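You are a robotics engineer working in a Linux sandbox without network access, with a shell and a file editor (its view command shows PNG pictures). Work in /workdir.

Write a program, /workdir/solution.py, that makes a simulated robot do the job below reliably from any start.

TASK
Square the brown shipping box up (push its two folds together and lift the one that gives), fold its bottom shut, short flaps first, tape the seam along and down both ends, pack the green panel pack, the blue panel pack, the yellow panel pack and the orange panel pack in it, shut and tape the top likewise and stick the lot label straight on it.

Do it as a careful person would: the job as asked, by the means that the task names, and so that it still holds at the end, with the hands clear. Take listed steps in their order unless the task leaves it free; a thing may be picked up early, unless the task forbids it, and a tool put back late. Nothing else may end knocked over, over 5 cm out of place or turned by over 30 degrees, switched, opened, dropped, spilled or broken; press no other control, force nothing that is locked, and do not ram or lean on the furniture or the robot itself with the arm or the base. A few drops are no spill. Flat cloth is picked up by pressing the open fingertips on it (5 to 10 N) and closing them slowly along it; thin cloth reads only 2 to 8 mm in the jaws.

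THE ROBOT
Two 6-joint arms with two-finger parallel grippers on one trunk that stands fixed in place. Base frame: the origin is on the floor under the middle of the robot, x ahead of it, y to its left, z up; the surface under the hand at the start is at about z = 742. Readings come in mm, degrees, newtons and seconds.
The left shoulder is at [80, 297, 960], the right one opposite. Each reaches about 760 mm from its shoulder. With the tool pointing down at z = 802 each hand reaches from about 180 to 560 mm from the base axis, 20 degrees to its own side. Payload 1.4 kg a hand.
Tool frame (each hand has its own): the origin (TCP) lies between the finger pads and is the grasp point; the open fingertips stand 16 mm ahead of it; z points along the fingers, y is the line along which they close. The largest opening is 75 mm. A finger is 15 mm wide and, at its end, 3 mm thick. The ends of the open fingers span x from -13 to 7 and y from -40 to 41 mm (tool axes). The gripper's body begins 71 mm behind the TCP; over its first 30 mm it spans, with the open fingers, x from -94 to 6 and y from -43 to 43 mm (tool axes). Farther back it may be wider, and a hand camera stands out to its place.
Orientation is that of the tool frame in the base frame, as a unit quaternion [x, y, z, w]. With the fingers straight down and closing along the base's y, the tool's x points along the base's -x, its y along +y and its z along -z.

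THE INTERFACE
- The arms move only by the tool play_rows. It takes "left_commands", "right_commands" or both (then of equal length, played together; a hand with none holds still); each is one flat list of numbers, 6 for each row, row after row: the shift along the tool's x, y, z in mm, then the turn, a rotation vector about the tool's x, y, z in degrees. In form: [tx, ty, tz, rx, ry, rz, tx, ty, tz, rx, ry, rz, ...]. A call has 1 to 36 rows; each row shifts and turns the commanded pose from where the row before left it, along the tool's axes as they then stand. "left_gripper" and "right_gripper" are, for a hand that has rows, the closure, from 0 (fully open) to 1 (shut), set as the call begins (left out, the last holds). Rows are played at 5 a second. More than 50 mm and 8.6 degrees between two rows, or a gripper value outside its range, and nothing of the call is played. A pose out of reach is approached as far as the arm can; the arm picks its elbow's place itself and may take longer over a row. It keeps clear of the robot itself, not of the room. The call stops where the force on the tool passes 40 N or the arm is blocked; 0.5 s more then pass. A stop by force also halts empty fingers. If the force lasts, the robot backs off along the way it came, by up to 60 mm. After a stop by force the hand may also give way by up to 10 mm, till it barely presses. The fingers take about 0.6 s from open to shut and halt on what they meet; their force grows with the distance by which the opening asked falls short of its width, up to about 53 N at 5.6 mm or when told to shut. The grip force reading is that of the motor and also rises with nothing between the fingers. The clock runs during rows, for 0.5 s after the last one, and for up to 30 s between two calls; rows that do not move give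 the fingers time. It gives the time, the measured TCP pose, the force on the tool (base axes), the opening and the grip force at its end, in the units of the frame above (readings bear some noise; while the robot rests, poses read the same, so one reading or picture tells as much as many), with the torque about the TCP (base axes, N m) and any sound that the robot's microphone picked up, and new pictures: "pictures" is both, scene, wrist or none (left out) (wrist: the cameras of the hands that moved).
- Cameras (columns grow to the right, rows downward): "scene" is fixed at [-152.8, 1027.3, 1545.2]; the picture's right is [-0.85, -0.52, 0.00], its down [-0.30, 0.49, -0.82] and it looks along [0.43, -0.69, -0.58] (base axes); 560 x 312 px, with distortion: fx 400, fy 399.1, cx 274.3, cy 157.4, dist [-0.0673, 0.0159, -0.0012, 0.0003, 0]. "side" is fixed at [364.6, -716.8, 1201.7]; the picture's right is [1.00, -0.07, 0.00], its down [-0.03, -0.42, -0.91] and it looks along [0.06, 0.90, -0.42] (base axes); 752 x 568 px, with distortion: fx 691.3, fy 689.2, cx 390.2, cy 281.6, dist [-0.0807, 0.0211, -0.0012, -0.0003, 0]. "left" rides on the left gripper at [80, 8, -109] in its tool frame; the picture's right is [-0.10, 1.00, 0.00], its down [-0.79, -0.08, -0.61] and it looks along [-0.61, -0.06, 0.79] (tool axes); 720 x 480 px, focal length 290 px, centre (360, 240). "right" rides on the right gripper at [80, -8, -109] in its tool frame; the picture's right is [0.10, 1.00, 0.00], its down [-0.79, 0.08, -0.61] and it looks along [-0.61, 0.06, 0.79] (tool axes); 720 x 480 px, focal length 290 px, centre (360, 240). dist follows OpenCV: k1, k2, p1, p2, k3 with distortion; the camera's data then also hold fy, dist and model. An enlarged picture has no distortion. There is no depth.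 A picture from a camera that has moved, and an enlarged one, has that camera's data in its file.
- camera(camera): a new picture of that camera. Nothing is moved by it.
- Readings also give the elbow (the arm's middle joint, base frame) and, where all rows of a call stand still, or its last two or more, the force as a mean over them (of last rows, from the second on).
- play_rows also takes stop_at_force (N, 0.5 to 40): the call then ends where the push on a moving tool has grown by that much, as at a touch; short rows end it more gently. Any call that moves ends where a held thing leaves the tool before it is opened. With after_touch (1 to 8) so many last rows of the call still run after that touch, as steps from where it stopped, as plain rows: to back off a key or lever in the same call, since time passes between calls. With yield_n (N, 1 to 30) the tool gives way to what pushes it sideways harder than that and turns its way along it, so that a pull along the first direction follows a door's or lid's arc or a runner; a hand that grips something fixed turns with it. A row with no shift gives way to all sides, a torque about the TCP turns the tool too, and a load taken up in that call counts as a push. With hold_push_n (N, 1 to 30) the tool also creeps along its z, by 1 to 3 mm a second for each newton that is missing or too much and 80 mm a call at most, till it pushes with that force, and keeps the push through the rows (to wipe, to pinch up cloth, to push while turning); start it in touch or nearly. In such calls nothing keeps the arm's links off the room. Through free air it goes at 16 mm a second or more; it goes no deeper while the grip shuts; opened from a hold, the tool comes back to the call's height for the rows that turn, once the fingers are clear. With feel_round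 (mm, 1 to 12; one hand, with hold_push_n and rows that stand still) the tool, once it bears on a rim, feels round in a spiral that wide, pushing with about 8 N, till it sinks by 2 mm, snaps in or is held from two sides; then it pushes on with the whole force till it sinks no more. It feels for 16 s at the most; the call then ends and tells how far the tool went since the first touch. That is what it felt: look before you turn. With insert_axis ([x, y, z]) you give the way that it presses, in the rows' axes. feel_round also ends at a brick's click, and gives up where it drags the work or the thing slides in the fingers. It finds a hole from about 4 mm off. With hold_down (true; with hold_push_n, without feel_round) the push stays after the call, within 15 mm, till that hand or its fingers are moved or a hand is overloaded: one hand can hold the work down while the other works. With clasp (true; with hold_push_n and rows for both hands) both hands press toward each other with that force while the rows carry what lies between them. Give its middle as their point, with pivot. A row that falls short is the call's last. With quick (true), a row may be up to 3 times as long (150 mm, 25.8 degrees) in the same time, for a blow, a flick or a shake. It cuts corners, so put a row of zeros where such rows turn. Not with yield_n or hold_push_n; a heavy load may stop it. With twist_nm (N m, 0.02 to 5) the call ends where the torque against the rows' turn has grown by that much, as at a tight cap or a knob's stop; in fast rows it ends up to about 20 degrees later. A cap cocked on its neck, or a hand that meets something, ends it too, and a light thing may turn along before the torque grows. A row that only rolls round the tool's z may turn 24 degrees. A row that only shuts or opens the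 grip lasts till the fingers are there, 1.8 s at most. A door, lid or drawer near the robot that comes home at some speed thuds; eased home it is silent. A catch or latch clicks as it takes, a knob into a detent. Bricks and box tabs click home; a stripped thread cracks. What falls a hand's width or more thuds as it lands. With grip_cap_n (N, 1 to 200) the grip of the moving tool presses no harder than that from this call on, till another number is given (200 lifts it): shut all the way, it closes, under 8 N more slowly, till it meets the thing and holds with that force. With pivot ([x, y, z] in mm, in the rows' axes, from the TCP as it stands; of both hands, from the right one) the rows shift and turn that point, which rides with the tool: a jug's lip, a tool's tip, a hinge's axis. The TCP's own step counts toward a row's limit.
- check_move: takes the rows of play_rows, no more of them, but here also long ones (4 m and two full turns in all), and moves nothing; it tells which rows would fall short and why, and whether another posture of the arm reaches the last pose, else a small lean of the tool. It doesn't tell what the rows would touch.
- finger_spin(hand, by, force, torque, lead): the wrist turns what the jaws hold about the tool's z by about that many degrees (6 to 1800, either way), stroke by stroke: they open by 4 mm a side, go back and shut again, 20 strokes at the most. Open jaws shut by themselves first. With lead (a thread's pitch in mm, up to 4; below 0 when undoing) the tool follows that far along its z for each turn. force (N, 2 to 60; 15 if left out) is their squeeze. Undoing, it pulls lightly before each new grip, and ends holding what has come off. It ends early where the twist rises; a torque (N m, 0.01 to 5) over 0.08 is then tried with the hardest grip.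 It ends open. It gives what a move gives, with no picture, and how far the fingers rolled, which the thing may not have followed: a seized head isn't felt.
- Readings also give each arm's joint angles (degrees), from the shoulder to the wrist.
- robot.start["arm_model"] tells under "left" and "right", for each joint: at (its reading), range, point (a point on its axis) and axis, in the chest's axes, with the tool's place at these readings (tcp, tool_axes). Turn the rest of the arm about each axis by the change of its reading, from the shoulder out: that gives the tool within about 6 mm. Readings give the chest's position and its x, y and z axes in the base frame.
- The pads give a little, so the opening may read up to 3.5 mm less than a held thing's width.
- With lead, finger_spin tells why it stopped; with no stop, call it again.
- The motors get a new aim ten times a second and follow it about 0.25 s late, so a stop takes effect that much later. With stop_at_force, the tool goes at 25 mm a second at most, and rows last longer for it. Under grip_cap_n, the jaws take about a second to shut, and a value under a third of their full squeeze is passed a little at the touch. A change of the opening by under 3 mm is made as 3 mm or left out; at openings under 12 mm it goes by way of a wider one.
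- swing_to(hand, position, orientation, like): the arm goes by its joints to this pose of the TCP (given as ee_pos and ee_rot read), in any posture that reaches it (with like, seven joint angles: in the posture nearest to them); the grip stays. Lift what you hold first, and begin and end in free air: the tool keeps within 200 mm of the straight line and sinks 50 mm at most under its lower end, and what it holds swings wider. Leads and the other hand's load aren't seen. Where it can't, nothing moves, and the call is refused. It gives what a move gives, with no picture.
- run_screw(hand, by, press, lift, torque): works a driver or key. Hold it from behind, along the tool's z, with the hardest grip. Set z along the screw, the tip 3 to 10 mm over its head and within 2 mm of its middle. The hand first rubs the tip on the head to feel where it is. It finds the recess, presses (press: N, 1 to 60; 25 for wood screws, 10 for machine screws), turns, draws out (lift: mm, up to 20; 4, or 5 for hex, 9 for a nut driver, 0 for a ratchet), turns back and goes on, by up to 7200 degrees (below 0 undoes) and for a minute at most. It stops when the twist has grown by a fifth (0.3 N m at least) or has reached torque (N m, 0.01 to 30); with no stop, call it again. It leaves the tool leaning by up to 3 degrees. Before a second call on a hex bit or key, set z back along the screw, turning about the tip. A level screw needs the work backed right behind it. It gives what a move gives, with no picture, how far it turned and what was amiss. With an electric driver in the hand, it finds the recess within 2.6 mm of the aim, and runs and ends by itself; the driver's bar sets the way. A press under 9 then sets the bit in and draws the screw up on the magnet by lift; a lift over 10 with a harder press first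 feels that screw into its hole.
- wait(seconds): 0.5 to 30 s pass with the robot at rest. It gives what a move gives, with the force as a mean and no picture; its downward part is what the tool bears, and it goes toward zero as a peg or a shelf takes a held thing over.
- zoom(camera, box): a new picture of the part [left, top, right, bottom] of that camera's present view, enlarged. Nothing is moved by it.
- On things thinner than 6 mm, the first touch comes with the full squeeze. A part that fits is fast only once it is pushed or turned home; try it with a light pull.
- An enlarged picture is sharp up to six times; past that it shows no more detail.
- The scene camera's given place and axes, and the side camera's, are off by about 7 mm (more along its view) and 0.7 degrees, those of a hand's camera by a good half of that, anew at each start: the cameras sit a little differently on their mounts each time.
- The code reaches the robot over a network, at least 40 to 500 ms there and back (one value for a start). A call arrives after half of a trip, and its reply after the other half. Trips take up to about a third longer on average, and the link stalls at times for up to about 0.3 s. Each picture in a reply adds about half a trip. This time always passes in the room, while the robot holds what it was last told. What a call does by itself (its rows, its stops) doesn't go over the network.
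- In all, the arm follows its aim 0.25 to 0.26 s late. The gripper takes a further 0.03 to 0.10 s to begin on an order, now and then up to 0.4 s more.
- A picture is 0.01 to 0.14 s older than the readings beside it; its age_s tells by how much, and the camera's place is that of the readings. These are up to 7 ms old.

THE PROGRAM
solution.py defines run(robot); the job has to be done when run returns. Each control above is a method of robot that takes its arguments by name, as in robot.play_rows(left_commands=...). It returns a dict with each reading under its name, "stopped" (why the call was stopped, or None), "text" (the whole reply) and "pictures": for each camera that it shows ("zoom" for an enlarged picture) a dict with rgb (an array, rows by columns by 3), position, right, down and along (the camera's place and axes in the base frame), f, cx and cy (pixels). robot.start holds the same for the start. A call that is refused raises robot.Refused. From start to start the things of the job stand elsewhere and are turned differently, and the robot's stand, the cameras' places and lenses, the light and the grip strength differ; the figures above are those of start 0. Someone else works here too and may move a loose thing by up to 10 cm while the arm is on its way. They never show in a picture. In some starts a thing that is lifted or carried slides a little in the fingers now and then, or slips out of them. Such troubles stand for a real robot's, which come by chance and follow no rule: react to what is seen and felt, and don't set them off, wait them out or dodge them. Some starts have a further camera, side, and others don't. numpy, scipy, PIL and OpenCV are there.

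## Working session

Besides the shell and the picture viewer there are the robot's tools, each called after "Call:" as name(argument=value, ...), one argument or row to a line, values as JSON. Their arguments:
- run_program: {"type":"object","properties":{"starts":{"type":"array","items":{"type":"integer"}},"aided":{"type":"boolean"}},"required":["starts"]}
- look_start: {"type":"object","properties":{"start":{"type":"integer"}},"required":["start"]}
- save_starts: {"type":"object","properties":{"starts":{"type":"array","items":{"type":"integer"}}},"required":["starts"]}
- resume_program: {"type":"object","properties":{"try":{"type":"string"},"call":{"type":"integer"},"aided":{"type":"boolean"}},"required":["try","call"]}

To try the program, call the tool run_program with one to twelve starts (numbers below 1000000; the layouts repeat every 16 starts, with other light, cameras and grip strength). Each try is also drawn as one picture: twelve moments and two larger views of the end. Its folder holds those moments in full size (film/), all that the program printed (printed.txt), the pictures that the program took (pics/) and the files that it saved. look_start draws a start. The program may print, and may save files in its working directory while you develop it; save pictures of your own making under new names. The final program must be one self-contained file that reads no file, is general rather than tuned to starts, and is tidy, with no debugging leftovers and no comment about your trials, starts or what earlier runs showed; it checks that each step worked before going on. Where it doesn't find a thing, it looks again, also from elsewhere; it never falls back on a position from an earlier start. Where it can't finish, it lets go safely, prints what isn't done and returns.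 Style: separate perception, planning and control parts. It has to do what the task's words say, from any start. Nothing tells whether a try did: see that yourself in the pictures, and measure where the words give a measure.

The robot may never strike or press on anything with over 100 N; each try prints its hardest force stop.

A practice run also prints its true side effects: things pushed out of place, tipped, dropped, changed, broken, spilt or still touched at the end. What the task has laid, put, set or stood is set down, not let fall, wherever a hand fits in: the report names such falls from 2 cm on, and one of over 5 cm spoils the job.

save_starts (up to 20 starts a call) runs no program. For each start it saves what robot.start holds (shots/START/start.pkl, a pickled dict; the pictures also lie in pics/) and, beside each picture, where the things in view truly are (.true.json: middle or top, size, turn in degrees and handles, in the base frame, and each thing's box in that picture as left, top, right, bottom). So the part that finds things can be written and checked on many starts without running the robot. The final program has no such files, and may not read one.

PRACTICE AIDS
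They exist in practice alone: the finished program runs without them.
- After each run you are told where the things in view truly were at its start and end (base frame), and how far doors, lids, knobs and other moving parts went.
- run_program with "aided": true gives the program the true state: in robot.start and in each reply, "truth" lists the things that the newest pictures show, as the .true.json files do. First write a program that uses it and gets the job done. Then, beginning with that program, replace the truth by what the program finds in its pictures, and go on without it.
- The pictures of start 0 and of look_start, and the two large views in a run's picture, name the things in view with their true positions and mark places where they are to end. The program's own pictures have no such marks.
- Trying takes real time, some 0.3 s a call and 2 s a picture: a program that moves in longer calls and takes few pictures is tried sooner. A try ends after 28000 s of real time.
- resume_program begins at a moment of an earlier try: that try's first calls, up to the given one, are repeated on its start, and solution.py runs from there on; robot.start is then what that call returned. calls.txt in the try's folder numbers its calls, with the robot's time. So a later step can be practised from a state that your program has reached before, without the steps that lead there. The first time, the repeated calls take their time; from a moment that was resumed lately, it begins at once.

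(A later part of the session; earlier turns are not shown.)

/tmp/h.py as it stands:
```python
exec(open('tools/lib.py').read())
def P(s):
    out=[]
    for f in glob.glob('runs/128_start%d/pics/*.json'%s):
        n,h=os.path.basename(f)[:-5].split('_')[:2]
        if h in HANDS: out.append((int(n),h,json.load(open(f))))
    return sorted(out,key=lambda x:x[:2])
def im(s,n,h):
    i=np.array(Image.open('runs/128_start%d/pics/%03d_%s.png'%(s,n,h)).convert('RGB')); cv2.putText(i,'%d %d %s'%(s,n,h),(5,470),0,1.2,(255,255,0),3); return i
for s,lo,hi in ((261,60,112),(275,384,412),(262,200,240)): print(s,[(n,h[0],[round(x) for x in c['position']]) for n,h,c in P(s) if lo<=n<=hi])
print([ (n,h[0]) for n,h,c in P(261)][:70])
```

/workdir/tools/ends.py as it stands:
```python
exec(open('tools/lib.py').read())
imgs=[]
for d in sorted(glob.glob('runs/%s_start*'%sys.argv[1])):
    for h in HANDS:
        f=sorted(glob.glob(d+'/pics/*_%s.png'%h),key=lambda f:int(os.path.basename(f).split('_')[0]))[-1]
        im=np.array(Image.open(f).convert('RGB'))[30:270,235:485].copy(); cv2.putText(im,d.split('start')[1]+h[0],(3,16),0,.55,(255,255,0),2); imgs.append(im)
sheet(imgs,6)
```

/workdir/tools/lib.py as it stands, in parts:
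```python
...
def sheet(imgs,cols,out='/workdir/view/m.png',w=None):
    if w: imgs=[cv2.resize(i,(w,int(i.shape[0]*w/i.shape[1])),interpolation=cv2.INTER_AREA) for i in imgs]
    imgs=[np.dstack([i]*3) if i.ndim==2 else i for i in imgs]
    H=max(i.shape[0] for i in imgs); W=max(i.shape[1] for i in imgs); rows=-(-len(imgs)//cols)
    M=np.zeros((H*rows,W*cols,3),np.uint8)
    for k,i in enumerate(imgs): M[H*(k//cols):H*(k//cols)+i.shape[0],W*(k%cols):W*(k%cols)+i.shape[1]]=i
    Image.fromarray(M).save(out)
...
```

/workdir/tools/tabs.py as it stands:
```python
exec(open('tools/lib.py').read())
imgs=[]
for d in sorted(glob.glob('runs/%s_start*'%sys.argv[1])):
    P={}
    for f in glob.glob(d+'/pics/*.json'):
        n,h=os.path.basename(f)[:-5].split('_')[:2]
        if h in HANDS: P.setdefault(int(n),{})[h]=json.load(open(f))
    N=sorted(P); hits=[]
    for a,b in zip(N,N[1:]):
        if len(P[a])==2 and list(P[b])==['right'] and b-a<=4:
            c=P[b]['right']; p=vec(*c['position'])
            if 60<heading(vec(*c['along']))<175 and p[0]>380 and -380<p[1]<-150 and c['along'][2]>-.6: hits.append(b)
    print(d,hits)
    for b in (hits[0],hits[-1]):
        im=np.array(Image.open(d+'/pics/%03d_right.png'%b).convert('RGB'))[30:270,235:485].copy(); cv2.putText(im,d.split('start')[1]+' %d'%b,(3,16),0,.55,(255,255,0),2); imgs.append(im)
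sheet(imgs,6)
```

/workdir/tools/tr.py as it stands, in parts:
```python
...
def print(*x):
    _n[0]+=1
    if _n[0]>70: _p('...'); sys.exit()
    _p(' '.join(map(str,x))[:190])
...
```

```bash
cd /workdir && sed -i '/^for s,lo/d;/^print/d' /tmp/h.py && cat >> /tmp/h.py <<'EOF'
I=[im(261,79,'right'),im(261,101,'right'),im(275,391,'right'),im(275,408,'right'),im(262,216,'right'),im(262,228,'right')]
for s in (256,258):
    Q=[(n,h,c) for n,h,c in P(s) if 290<n<(470 if s==256 else 550)]
    print(s,[(n,h[0],[round(x) for x in c['position']]) for n,h,c in Q if 330<c['position'][0]<500 and abs(c['position'][1])<170 and c['along'][2]<-.5 and sum(m==n for m,_,_ in Q)==1])
    I+=[im(s,n,h) for n,h,c in Q if 330<c['position'][0]<500 and abs(c['position'][1])<170 and c['along'][2]<-.5 and sum(m==n for m,_,_ in Q)==1][(-3 if s==256 else 0):][:3]
sheet(I,3,w=480)
EOF
python3 /tmp/h.py; sed -n 52,80p runs/128_start261/calls.txt | cut -d' ' -f1,2 | tr '\n' ';'; echo; python3 tools/tr.py 127 252 @1 -a -h | grep "part_folds\|feel\|confirm" | head -30 | cut -c1-130
```

```text
256 [(303, 'l', [413, 138, 1058]), (312, 'l', [412, 136, 1054]), (330, 'l', [370, 137, 1056]), (340, 'l', [370, 137, 1058]), (356, 'r', [411, -84, 1058]), (366, 'r', [411, -84, 1054]), (382, 'r', [368, -86, 1054]), (391, 'r', [369, -86, 1051])]
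258 [(388, 'l', [418, 56, 1058]), (397, 'l', [417, 53, 1057]), (413, 'l', [375, 64, 1057]), (421, 'l', [377, 63, 1055]), (438, 'r', [375, -156, 1059]), (447, 'r', [376, -154, 1057]), (465, 'r', [332, -150, 1062]), (474, 'r', [334, -149, 1059])]
52 119.2;53 119.9;54 121.8;55 123.0;56 123.7;57 125.1;58 126.5;59 127.2;60 128.7;61 130.9;62 133.3;63 134.1;64 136.8;65 139.2;66 141.5;67 143.1;68 143.9;69 144.7;70 146.2;71 148.1;72 152.9;73 154.4;74 155.7;75 157.4;76 159.2;77 160.0;78 162.2;79 163.0;80 165.1;
45 99s perform>confirm_box>look LR  l[492,83,813] F[0,0,0] w0.0 r[514,-138,813] F[-1,0,0] w0.0 
46 99s lay_sleeve_out>perform>confirm_box    
53 118s part_folds>go>travel L  l[465,181,788] F[-3,-1,1] w0.0 
55 121s part_folds>go>travel R  r[469,-231,796] F[-2,0,0] w0.0 
56 122s part_folds>confirm_box>look LR  l[465,182,788] F[-2,0,1] w0.0 r[469,-231,796] F[-1,0,0] w0.0 
57 122s square>part_folds>confirm_box    
58 126s square>part_folds>feel_height R  r[468,-52,792] F[-4,-1,1] w0.0 
59 128s square>part_folds>feel_height R  r[468,-54,770] F[0,0,3] w0.0 
60 130s square>part_folds>feel_height R  r[472,-231,790] F[2,0,0] w0.0 
61 132s square>part_folds LR  l[465,182,758] F[0,0,1] w0.0 r[472,-232,769] F[0,1,0] w0.0 
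62 133s square>part_folds>settle R  r[473,-232,766] F[2,0,-1] w0.0 
63 134s square>part_folds>settle R  r[470,-230,764] F[2,1,0] w0.0 
64 135s square>part_folds LR  l[465,178,757] F[0,4,3] w0.0 r[470,-217,765] F[0,0,-1] w0.0 box(471,49,744)y-89 t0 w2 B0/-0/0/0 T0/-
65 137s square>part_folds LR  l[465,175,759] F[1,8,1] w0.0 r[469,-206,767] F[1,-2,0] w0.0 box(471,59,744)y-89 t0 w2 B0/-0/0/0 T0/-
66 142s square>part_folds LR  l[464,139,767] F[1,1,0] w0.0 r[464,-164,846] F[0,0,-1] w0.0 box(471,20,747)y-88 t2 w2 B0/-0/0/0 T0/-
67 144s square>part_folds LR  l[465,155,772] F[1,1,0] w0.0 r[464,-125,885] F[0,0,0] w0.0 box(471,19,744)y-89 t0 w2 B0/-0/0/0 T0/-0
68 149s square>part_folds LR  l[465,176,758] F[0,-2,2] w0.0 r[470,-226,799] F[1,0,0] w0.0 
69 150s square>part_folds LR  l[463,180,796] F[0,0,-1] w0.0 r[467,-226,831] F[0,0,-2] w0.0 
```

View /workdir/view/m.png

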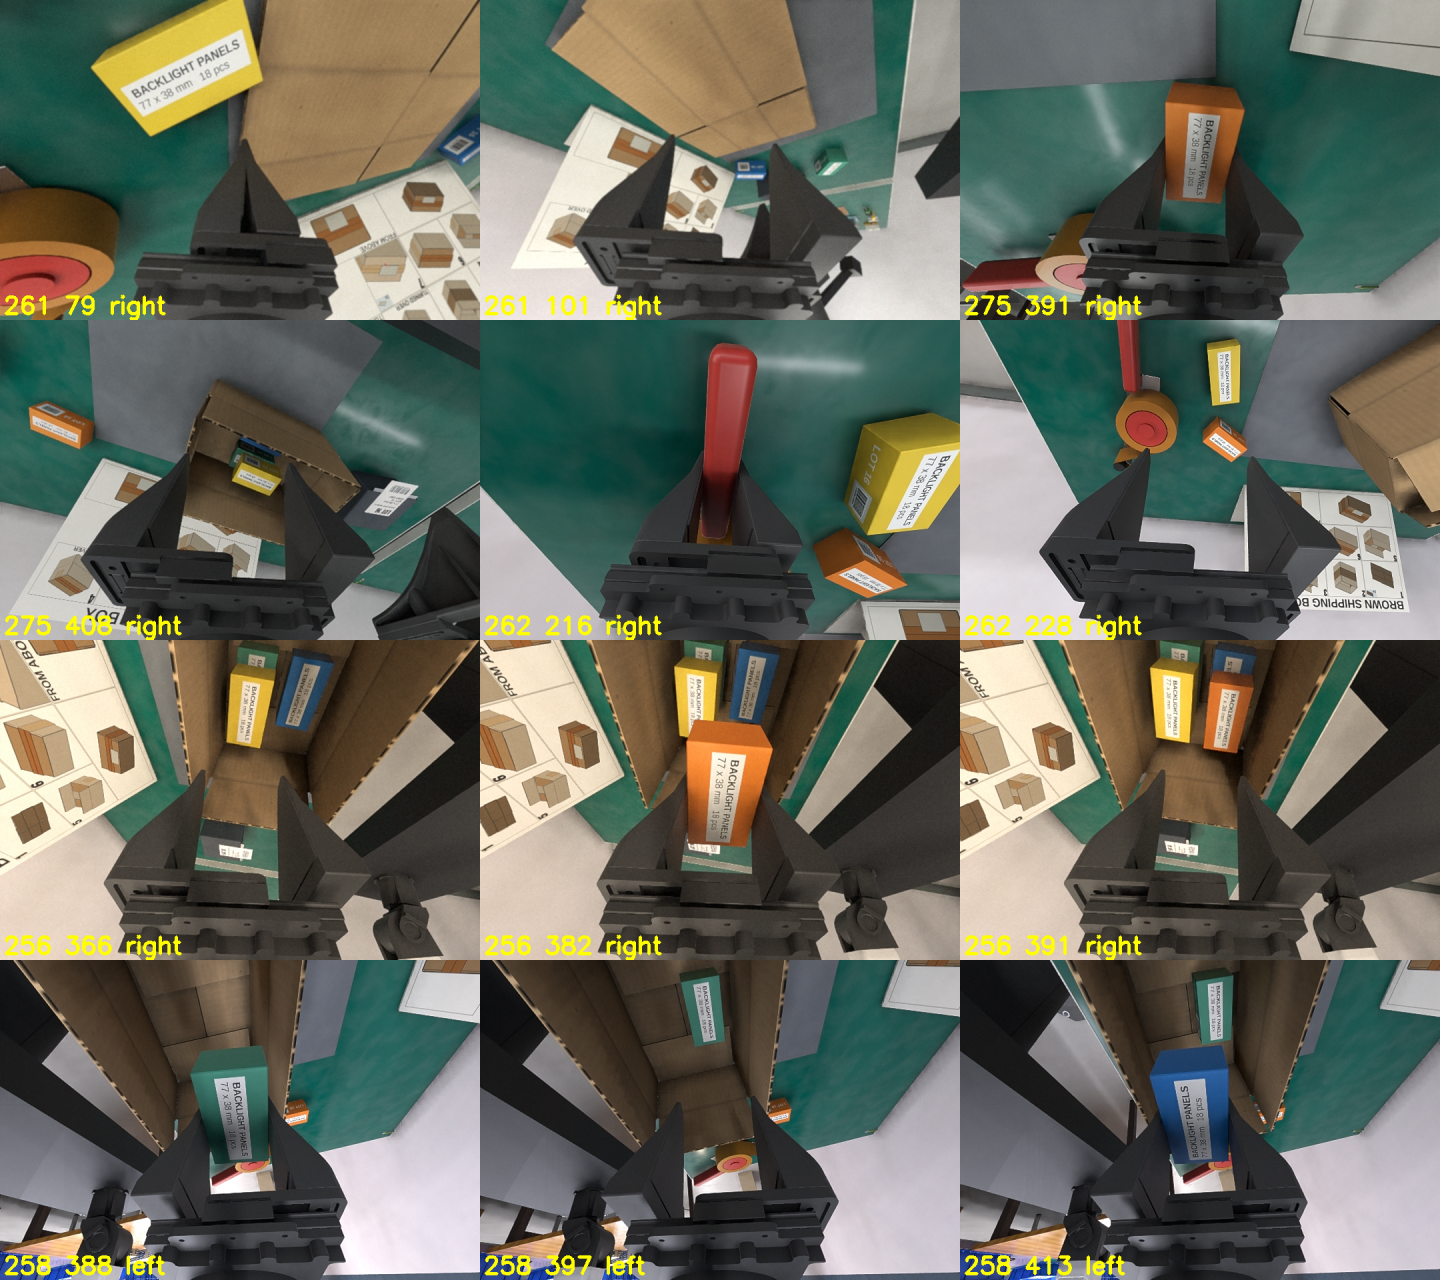

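Call:
run_program(
  starts=[269,270,276,279],
)

```text
start 269: the program ran to its end; ended at 1236 s after 513 calls; force stops 0; side effects: none; picture: runs/129_start269/film.png
truly, at the start (base frame, mm): brown shipping box middle [308.0, 2.0, 744.0], turned -82.0 degrees; green panel pack middle [425.0, 203.0, 760.0], turned -175.0 degrees; brown shipping box inside top [264.0, -4.0, 820.0], turned -82.0 degrees; blue panel pack middle [295.0, 290.0, 760.0], turned -140.0 degrees; yellow panel pack middle [317.0, -313.0, 761.0], turned -169.0 degrees; orange panel pack middle [472.0, -334.0, 760.0], turned -2.0 degrees; lot label middle [400.0, 327.0, 815.0], turned -69.0 degrees; brown shipping box back wall middle [329.0, -146.0, 753.0], turned to 178.0 degrees (shut 90.0, open 0.0); brown shipping box back bottom flap middle [241.0, -159.0, 753.0], turned to 0.0 degrees (shut 90.0, open 0.0); brown shipping box right wall middle [334.0, -181.0, 746.0], turned to 2.0 degrees (shut 90.0, open 0.0); brown shipping box back top flap middle [417.0, -134.0, 753.0], turned to 0.0 degrees (shut 90.0, open 0.0); brown shipping box right bottom flap middle [250.0, -193.0, 746.0], turned to -0.0 degrees (shut 90.0, open 0.0); brown shipping box left wall middle [303.0, 37.0, 750.0], turned to 2.0 degrees (shut 90.0, open 0.0); brown shipping box left top flap middle [387.0, 49.0, 750.0], turned to 0.0 degrees (shut 90.0, open 0.0); brown shipping box right top flap middle [418.0, -169.0, 746.0], turned to -0.0 degrees (shut 90.0, open 0.0); brown shipping box front bottom flap middle [220.0, -10.0, 744.0], turned to 0.0 degrees (shut 90.0, open 0.0)
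truly, at the end (base frame, mm): brown shipping box middle [450.0, 37.0, 794.0], turned -48.0 degrees; green panel pack middle [414.0, 7.0, 769.0], turned 130.0 degrees; brown shipping box inside top [393.0, -14.0, 750.0], turned -48.0 degrees; blue panel pack middle [370.0, -33.0, 768.0], turned 131.0 degrees; yellow panel pack middle [403.0, 20.0, 809.0], turned -48.0 degrees; orange panel pack middle [359.0, -25.0, 808.0], turned 133.0 degrees; lot label middle [370.0, -43.0, 847.0], turned -138.0 degrees; label feeder middle [436.0, 340.0, 777.0], turned -69.0 degrees; red tape gun middle [392.0, -496.0, 769.0], turned -19.0 degrees; brown shipping box left wall middle [320.0, 67.0, 794.0], turned to 87.4 degrees (shut 90.0, open 0.0); brown shipping box left top flap middle [347.0, 40.0, 841.0], turned to 89.9 degrees (shut 90.0, open 0.0); brown shipping box back wall middle [340.0, -70.0, 794.0], turned to 92.6 degrees (shut 90.0, open 0.0); brown shipping box back top flap middle [368.0, -45.0, 845.0], turned to 90.3 degrees (shut 90.0, open 0.0); brown shipping box right top flap middle [443.0, -72.0, 839.0], turned to 92.8 degrees (shut 90.0, open 0.0); brown shipping box right wall middle [470.0, -100.0, 794.0], turned to 87.4 degrees (shut 90.0, open 0.0); brown shipping box front top flap middle [422.0, 12.0, 845.0], turned to 89.9 degrees (shut 90.0, open 0.0)
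truly, parts that move: brown shipping box back wall turns from 90 (shut) to 0 (open) degrees: 178 at the start, 45 to 178 on the way, 92.6 at the end; brown shipping box back bottom flap turns from 90 (shut) to 0 (open) degrees: 0 at the start, -1.5 to 90.3 on the way, 90 at the end; brown shipping box right wall turns from 90 (shut) to 0 (open) degrees: 2 at the start, 2 to 135 on the way, 87.4 at the end; brown shipping box back top flap turns from 90 (shut) to 0 (open) degrees: 0 at the start, -0.7 to 90.4 on the way, 90.3 at the end; brown shipping box right bottom flap turns from 90 (shut) to 0 (open) degrees: -0 at the start, -0 to 169.7 on the way, 89.7 at the end; brown shipping box left wall turns from 90 (shut) to 0 (open) degrees: 2 at the start, 2 to 135 on the way, 87.4 at the end; brown shipping box left top flap turns from 90 (shut) to 0 (open) degrees: 0 at the start, 0 to 98.4 on the way, 89.9 at the end; brown shipping box right top flap turns from 90 (shut) to 0 (open) degrees: -0 at the start, -0 to 169.2 on the way, 92.8 at the end
The box is packed, taped and labelled.

start 270: the program ran to its end; ended at 1317 s after 621 calls; force stops 0; side effects: none; picture: runs/129_start270/film.png
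truly, at the start (base frame, mm): brown shipping box middle [438.0, -23.0, 744.0], turned -88.0 degrees; green panel pack middle [441.0, 373.0, 760.0], turned -5.0 degrees; brown shipping box inside top [393.0, -24.0, 820.0], turned -88.0 degrees; blue panel pack middle [459.0, 195.0, 760.0], turned 31.0 degrees; yellow panel pack middle [414.0, -341.0, 760.0], turned -29.0 degrees; orange panel pack middle [530.0, -349.0, 760.0], turned -29.0 degrees; lot label middle [544.0, 323.0, 815.0], turned -84.0 degrees; brown shipping box back bottom flap middle [354.0, -175.0, 753.0], turned to 0.0 degrees (shut 90.0, open 0.0); brown shipping box right bottom flap middle [359.0, -210.0, 746.0], turned to -0.0 degrees (shut 90.0, open 0.0); brown shipping box front bottom flap middle [349.0, -25.0, 744.0], turned to 0.0 degrees (shut 90.0, open 0.0); brown shipping box back wall middle [443.0, -172.0, 753.0], turned to 178.0 degrees (shut 90.0, open 0.0); brown shipping box left bottom flap middle [352.0, 10.0, 750.0], turned to 0.0 degrees (shut 90.0, open 0.0); brown shipping box right wall middle [444.0, -208.0, 746.0], turned to 2.0 degrees (shut 90.0, open 0.0); brown shipping box left wall middle [437.0, 12.0, 750.0], turned to 2.0 degrees (shut 90.0, open 0.0); brown shipping box back top flap middle [532.0, -170.0, 753.0], turned to 0.0 degrees (shut 90.0, open 0.0); brown shipping box left top flap middle [522.0, 15.0, 750.0], turned to 0.0 degrees (shut 90.0, open 0.0)
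truly, at the end (base frame, mm): brown shipping box middle [448.0, 21.0, 794.0], turned -48.0 degrees; green panel pack middle [413.0, -6.0, 767.0], turned -48.0 degrees; brown shipping box inside top [391.0, -30.0, 750.0], turned -48.0 degrees; blue panel pack middle [367.0, -47.0, 768.0], turned -49.0 degrees; yellow panel pack middle [409.0, 1.0, 808.0], turned 133.0 degrees; orange panel pack middle [362.0, -43.0, 808.0], turned 132.0 degrees; lot label middle [423.0, -6.0, 847.0], turned -138.0 degrees; brown shipping box back wall middle [339.0, -86.0, 794.0], turned to 92.6 degrees (shut 90.0, open 0.0); brown shipping box back top flap middle [367.0, -61.0, 845.0], turned to 90.2 degrees (shut 90.0, open 0.0); brown shipping box right top flap middle [442.0, -88.0, 840.0], turned to 92.2 degrees (shut 90.0, open 0.0); brown shipping box left wall middle [318.0, 50.0, 794.0], turned to 87.4 degrees (shut 90.0, open 0.0); brown shipping box left top flap middle [345.0, 23.0, 841.0], turned to 89.9 degrees (shut 90.0, open 0.0); red tape gun middle [485.0, -506.0, 769.0], turned -16.0 degrees; brown shipping box right wall middle [468.0, -115.0, 794.0], turned to 87.4 degrees (shut 90.0, open 0.0); label feeder middle [582.0, 328.0, 777.0], turned -84.0 degrees; brown shipping box back bottom flap middle [367.0, -61.0, 744.0], turned to 90.0 degrees (shut 90.0, open 0.0)
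truly, parts that move: brown shipping box back bottom flap turns from 90 (shut) to 0 (open) degrees: 0 at the start, 0 to 90.4 on the way, 90 at the end; brown shipping box right bottom flap turns from 90 (shut) to 0 (open) degrees: -0 at the start, -0 to 169.5 on the way, 89.7 at the end; brown shipping box front bottom flap turns from 90 (shut) to 0 (open) degrees: 0 at the start, 0 to 90.4 on the way, 90 at the end; brown shipping box back wall turns from 90 (shut) to 0 (open) degrees: 178 at the start, 45 to 178 on the way, 92.6 at the end; brown shipping box left bottom flap turns from 90 (shut) to 0 (open) degrees: 0 at the start, 0 to 170.1 on the way, 89.7 at the end; brown shipping box right wall turns from 90 (shut) to 0 (open) degrees: 2 at the start, 2 to 135 on the way, 87.4 at the end; brown shipping box left wall turns from 90 (shut) to 0 (open) degrees: 2 at the start, 2 to 135 on the way, 87.4 at the end; brown shipping box back top flap turns from 90 (shut) to 0 (open) degrees: 0 at the start, -1.4 to 90.4 on the way, 90.2 at the end
Trying again: the tape gun has slid in the fingers.
Trying again: a move was stopped in row 1 (left hand): the held thing left the tool.
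Trying again: a move was stopped in row 9 (right hand): the held thing left the tool.
The box is packed, taped and labelled.

start 276: the program ran to its end; ended at 1211 s after 535 calls; force stops 0; side effects: none; picture: runs/129_start276/film.png
truly, at the start (base frame, mm): brown shipping box middle [442.0, -61.0, 744.0], turned -100.0 degrees; green panel pack middle [276.0, 236.0, 760.0], turned 158.0 degrees; brown shipping box inside top [398.0, -53.0, 820.0], turned -100.0 degrees; blue panel pack middle [307.0, 132.0, 761.0], turned 107.0 degrees; yellow panel pack middle [411.0, -356.0, 761.0], turned -177.0 degrees; orange panel pack middle [556.0, -378.0, 761.0], turned -34.0 degrees; lot label middle [433.0, 298.0, 815.0], turned -97.0 degrees; brown shipping box back bottom flap middle [328.0, -193.0, 753.0], turned to 0.0 degrees (shut 90.0, open 0.0); brown shipping box right bottom flap middle [326.0, -228.0, 746.0], turned to -0.0 degrees (shut 90.0, open 0.0); brown shipping box back wall middle [416.0, -209.0, 753.0], turned to 178.0 degrees (shut 90.0, open 0.0); brown shipping box front bottom flap middle [354.0, -46.0, 744.0], turned to 0.0 degrees (shut 90.0, open 0.0); brown shipping box back top flap middle [503.0, -224.0, 753.0], turned to 0.0 degrees (shut 90.0, open 0.0); brown shipping box left bottom flap middle [365.0, -12.0, 750.0], turned to 0.0 degrees (shut 90.0, open 0.0); brown shipping box left wall middle [448.0, -27.0, 750.0], turned to 2.0 degrees (shut 90.0, open 0.0); brown shipping box front top flap middle [529.0, -77.0, 744.0], turned to 0.0 degrees (shut 90.0, open 0.0); brown shipping box left top flap middle [532.0, -42.0, 750.0], turned to 0.0 degrees (shut 90.0, open 0.0)
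truly, at the end (base frame, mm): brown shipping box middle [435.0, 2.0, 794.0], turned -49.0 degrees; green panel pack middle [398.0, -26.0, 768.0], turned 132.0 degrees; brown shipping box inside top [377.0, -49.0, 750.0], turned -49.0 degrees; blue panel pack middle [353.0, -67.0, 768.0], turned 131.0 degrees; yellow panel pack middle [392.0, -19.0, 808.0], turned -49.0 degrees; orange panel pack middle [344.0, -65.0, 808.0], turned 131.0 degrees; lot label middle [407.0, -27.0, 848.0], turned -139.0 degrees; brown shipping box back top flap middle [352.0, -80.0, 845.0], turned to 90.2 degrees (shut 90.0, open 0.0); label feeder middle [471.0, 294.0, 777.0], turned -97.0 degrees; brown shipping box back wall middle [324.0, -105.0, 794.0], turned to 92.6 degrees (shut 90.0, open 0.0); brown shipping box left wall middle [305.0, 32.0, 794.0], turned to 87.4 degrees (shut 90.0, open 0.0); brown shipping box back bottom flap middle [352.0, -80.0, 744.0], turned to 90.0 degrees (shut 90.0, open 0.0); brown shipping box left top flap middle [332.0, 5.0, 841.0], turned to 89.9 degrees (shut 90.0, open 0.0); brown shipping box front top flap middle [406.0, -24.0, 845.0], turned to 89.9 degrees (shut 90.0, open 0.0); brown shipping box right bottom flap middle [427.0, -108.0, 747.0], turned to 89.7 degrees (shut 90.0, open 0.0); red tape gun middle [500.0, -516.0, 769.0], turned -4.0 degrees
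truly, parts that move: brown shipping box back bottom flap turns from 90 (shut) to 0 (open) degrees: 0 at the start, 0 to 90.2 on the way, 90 at the end; brown shipping box right bottom flap turns from 90 (shut) to 0 (open) degrees: -0 at the start, -0 to 169.3 on the way, 89.7 at the end; brown shipping box back wall turns from 90 (shut) to 0 (open) degrees: 178 at the start, 45 to 178 on the way, 92.6 at the end; brown shipping box front bottom flap turns from 90 (shut) to 0 (open) degrees: 0 at the start, 0 to 90.4 on the way, 90 at the end; brown shipping box back top flap turns from 90 (shut) to 0 (open) degrees: 0 at the start, -1.6 to 90.4 on the way, 90.2 at the end; brown shipping box left bottom flap turns from 90 (shut) to 0 (open) degrees: 0 at the start, 0 to 169.8 on the way, 89.7 at the end; brown shipping box left wall turns from 90 (shut) to 0 (open) degrees: 2 at the start, 2 to 135 on the way, 87.4 at the end; brown shipping box front top flap turns from 90 (shut) to 0 (open) degrees: 0 at the start, 0 to 89.9 on the way, 89.9 at the end
The box is packed, taped and labelled.

start 279: the program ran to its end; ended at 1400 s after 674 calls; force stops 0; side effects: none; picture: runs/129_start279/film.png
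truly, at the start (base frame, mm): brown shipping box middle [363.0, -91.0, 744.0], turned -82.0 degrees; green panel pack middle [317.0, 171.0, 760.0], turned 103.0 degrees; brown shipping box inside top [319.0, -96.0, 820.0], turned -82.0 degrees; blue panel pack middle [550.0, 85.0, 760.0], turned -9.0 degrees; yellow panel pack middle [388.0, -400.0, 761.0], turned 53.0 degrees; orange panel pack middle [596.0, -414.0, 761.0], turned -40.0 degrees; lot label middle [493.0, 214.0, 815.0], turned -74.0 degrees; red tape gun middle [430.0, -578.0, 769.0], turned -22.0 degrees; brown shipping box right bottom flap middle [303.0, -285.0, 746.0], turned to -0.0 degrees (shut 90.0, open 0.0); label feeder middle [529.0, 224.0, 777.0], turned -74.0 degrees; brown shipping box right wall middle [387.0, -274.0, 746.0], turned to 2.0 degrees (shut 90.0, open 0.0); brown shipping box back bottom flap middle [294.0, -251.0, 753.0], turned to 0.0 degrees (shut 90.0, open 0.0); brown shipping box back wall middle [383.0, -239.0, 753.0], turned to 178.0 degrees (shut 90.0, open 0.0); brown shipping box right top flap middle [471.0, -263.0, 746.0], turned to -0.0 degrees (shut 90.0, open 0.0); brown shipping box back top flap middle [471.0, -228.0, 753.0], turned to 0.0 degrees (shut 90.0, open 0.0)
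truly, at the end (base frame, mm): brown shipping box middle [457.0, 83.0, 794.0], turned -41.0 degrees; green panel pack middle [425.0, 52.0, 767.0], turned 140.0 degrees; brown shipping box inside top [406.0, 25.0, 750.0], turned -41.0 degrees; blue panel pack middle [387.0, 4.0, 769.0], turned -41.0 degrees; yellow panel pack middle [419.0, 58.0, 808.0], turned -40.0 degrees; orange panel pack middle [375.0, 11.0, 809.0], turned 138.0 degrees; lot label middle [432.0, 53.0, 847.0], turned -131.0 degrees; brown shipping box left top flap middle [354.0, 73.0, 841.0], turned to 89.9 degrees (shut 90.0, open 0.0); brown shipping box left wall middle [324.0, 97.0, 794.0], turned to 87.4 degrees (shut 90.0, open 0.0); brown shipping box front top flap middle [431.0, 54.0, 845.0], turned to 90.0 degrees (shut 90.0, open 0.0); red tape gun middle [431.0, -577.0, 769.0], turned -22.0 degrees; label feeder middle [529.0, 224.0, 777.0], turned -74.0 degrees; brown shipping box back wall middle [360.0, -37.0, 794.0], turned to 92.6 degrees (shut 90.0, open 0.0); brown shipping box left bottom flap middle [354.0, 73.0, 747.0], turned to 89.7 degrees (shut 90.0, open 0.0); brown shipping box back top flap middle [386.0, -8.0, 845.0], turned to 90.2 degrees (shut 90.0, open 0.0); brown shipping box right top flap middle [463.0, -26.0, 840.0], turned to 91.3 degrees (shut 90.0, open 0.0)
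truly, parts that move: brown shipping box right bottom flap turns from 90 (shut) to 0 (open) degrees: -0 at the start, -0 to 169.7 on the way, 89.7 at the end; brown shipping box right wall turns from 90 (shut) to 0 (open) degrees: 2 at the start, 2 to 135 on the way, 87.4 at the end; brown shipping box back bottom flap turns from 90 (shut) to 0 (open) degrees: 0 at the start, -1.5 to 90.2 on the way, 90 at the end; brown shipping box back wall turns from 90 (shut) to 0 (open) degrees: 178 at the start, 45 to 178 on the way, 92.6 at the end; brown shipping box right top flap turns from 90 (shut) to 0 (open) degrees: -0 at the start, -0.3 to 167.8 on the way, 91.3 at the end; brown shipping box back top flap turns from 90 (shut) to 0 (open) degrees: 0 at the start, -1.9 to 90.4 on the way, 90.2 at the end; brown shipping box front bottom flap turns from 90 (shut) to 0 (open) degrees: 0 at the start, -1.5 to 90.4 on the way, 90 at the end; brown shipping box front top flap turns from 90 (shut) to 0 (open) degrees: 0 at the start, -0.3 to 90 on the way, 90 at the end
Trying again: a move was stopped in row 5 (right hand): the held thing left the tool.
Trying again: the tape gun has slid in the fingers.
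Trying again: a move was stopped in row 7 (right hand): the held thing left the tool.
The box is packed, taped and labelled.
```

```bash
cd /workdir && cmp solution.py final_v3.py && echo same && wc -l solution.py && python3 -m py_compile solution.py && grep -nE "open\(|pickle|np\.load|imread|imwrite|truth" solution.py | head; python3 tools/ends.py 129 && cp view/m.png view/ends129.png; python3 tools/tabs.py 129 && cp view/m.png view/tabs129.png; ls -la view/*129*
```

```text
same
2802 solution.py
runs/129_start269 [250, 505]
runs/129_start270 [284, 615]
runs/129_start276 [256, 529]
runs/129_start279 [371, 668]
-rw-r--r-- 1 agent agent 662315 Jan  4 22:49 view/ends129.png
-rw-r--r-- 1 agent agent 662458 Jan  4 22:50 view/tabs129.png
```

View /workdir/view/ends129.png

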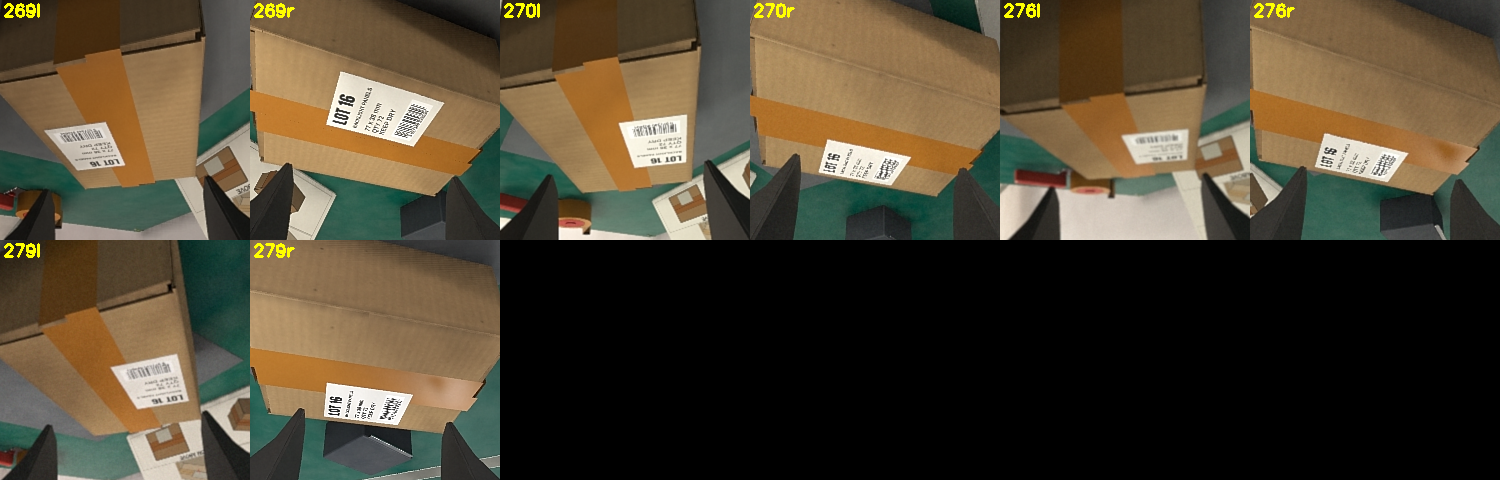

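View /workdir/view/tabs129.png

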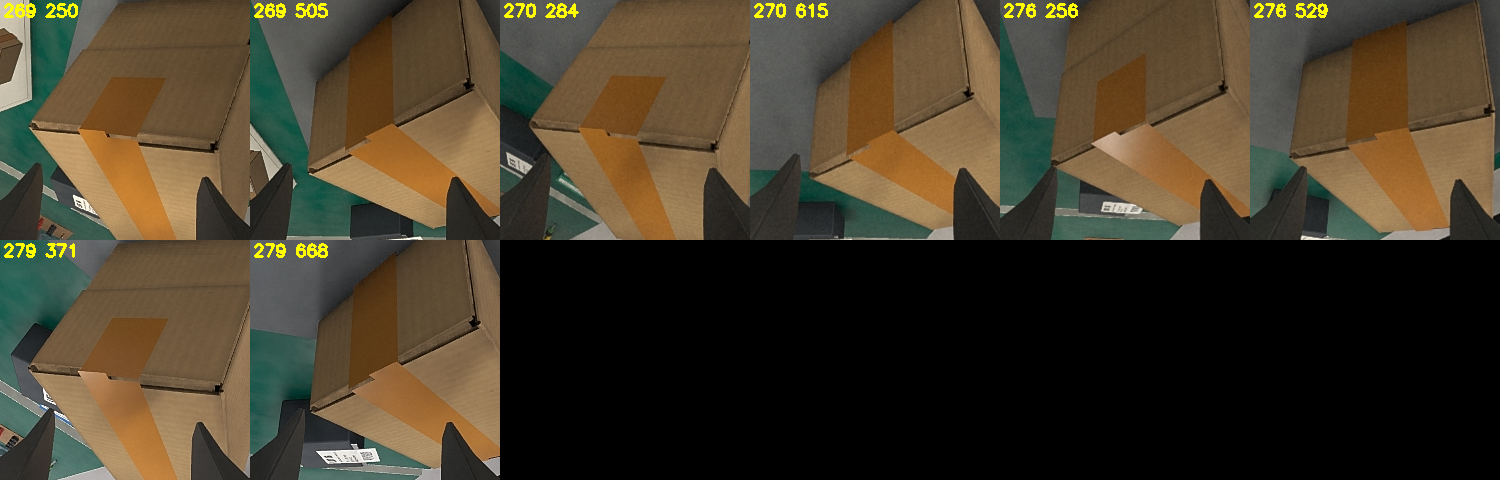

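```bash
cd /workdir && for s in 270 279; do echo "== $s"; ls runs/129_start$s | head -20; cat runs/129_start$s/printed.txt | tail -30; grep -n -i -B1 -A1 "left the tool\|leaves the tool" runs/129_start$s/calls.txt | cut -c1-330; done
```

```text
== 270
calls.txt
film
film.png
pics
printed.txt
solution.py
Trying again: the tape gun has slid in the fingers.
Trying again: a move was stopped in row 1 (left hand): the held thing left the tool.
Trying again: a move was stopped in row 9 (right hand): the held thing left the tool.
The box is packed, taped and labelled.
== 279
calls.txt
film
film.png
pics
printed.txt
solution.py
Trying again: a move was stopped in row 5 (right hand): the held thing left the tool.
Trying again: the tape gun has slid in the fingers.
Trying again: a move was stopped in row 7 (right hand): the held thing left the tool.
The box is packed, taped and labelled.
```

```bash
cd /workdir && for d in runs/128_start* runs/129_start*; do [ -d $d ] && echo "$d left_tool=$(grep -ci 'left the tool' $d/calls.txt) :: $(tr '\n' '|' < $d/printed.txt | cut -c1-400)"; done
```

```text
runs/128_start255 left_tool=0 :: The box is packed, taped and labelled.|
runs/128_start256 left_tool=0 :: The box is packed, taped and labelled.|
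runs/128_start257 left_tool=0 :: Trying again: the tape gun has slid in the fingers.|The box is packed, taped and labelled.|
runs/128_start258 left_tool=0 :: The box is packed, taped and labelled.|
runs/128_start261 left_tool=0 :: Trying again: a move was stopped in row 4 (right hand): the force on the tool passed its limit at 40 N (the readings are from after the stop).|The box is packed, taped and labelled.|
runs/128_start262 left_tool=0 :: Trying again: a move was stopped in row 8 (right hand): the held thing left the tool.|The box is packed, taped and labelled.|
runs/128_start264 left_tool=0 :: Trying again: the grip on the orange panel pack missed.|The box is packed, taped and labelled.|
runs/128_start265 left_tool=0 :: The box is packed, taped and labelled.|
runs/128_start266 left_tool=0 :: The box is packed, taped and labelled.|
runs/128_start267 left_tool=0 :: The box is packed, taped and labelled.|
runs/128_start268 left_tool=0 :: The box is packed, taped and labelled.|
runs/128_start275 left_tool=0 :: Trying again: a move was stopped in row 7 (right hand): the held thing left the tool.|The box is packed, taped and labelled.|
runs/129_start269 left_tool=0 :: The box is packed, taped and labelled.|
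runs/129_start270 left_tool=0 :: Trying again: the tape gun has slid in the fingers.|Trying again: a move was stopped in row 1 (left hand): the held thing left the tool.|Trying again: a move was stopped in row 9 (right hand): the held thing left the tool.|The box is packed, taped and labelled.|
runs/129_start276 left_tool=0 :: The box is packed, taped and labelled.|
runs/129_start279 left_tool=0 :: Trying again: a move was stopped in row 5 (right hand): the held thing left the tool.|Trying again: the tape gun has slid in the fingers.|Trying again: a move was stopped in row 7 (right hand): the held thing left the tool.|The box is packed, taped and labelled.|
```

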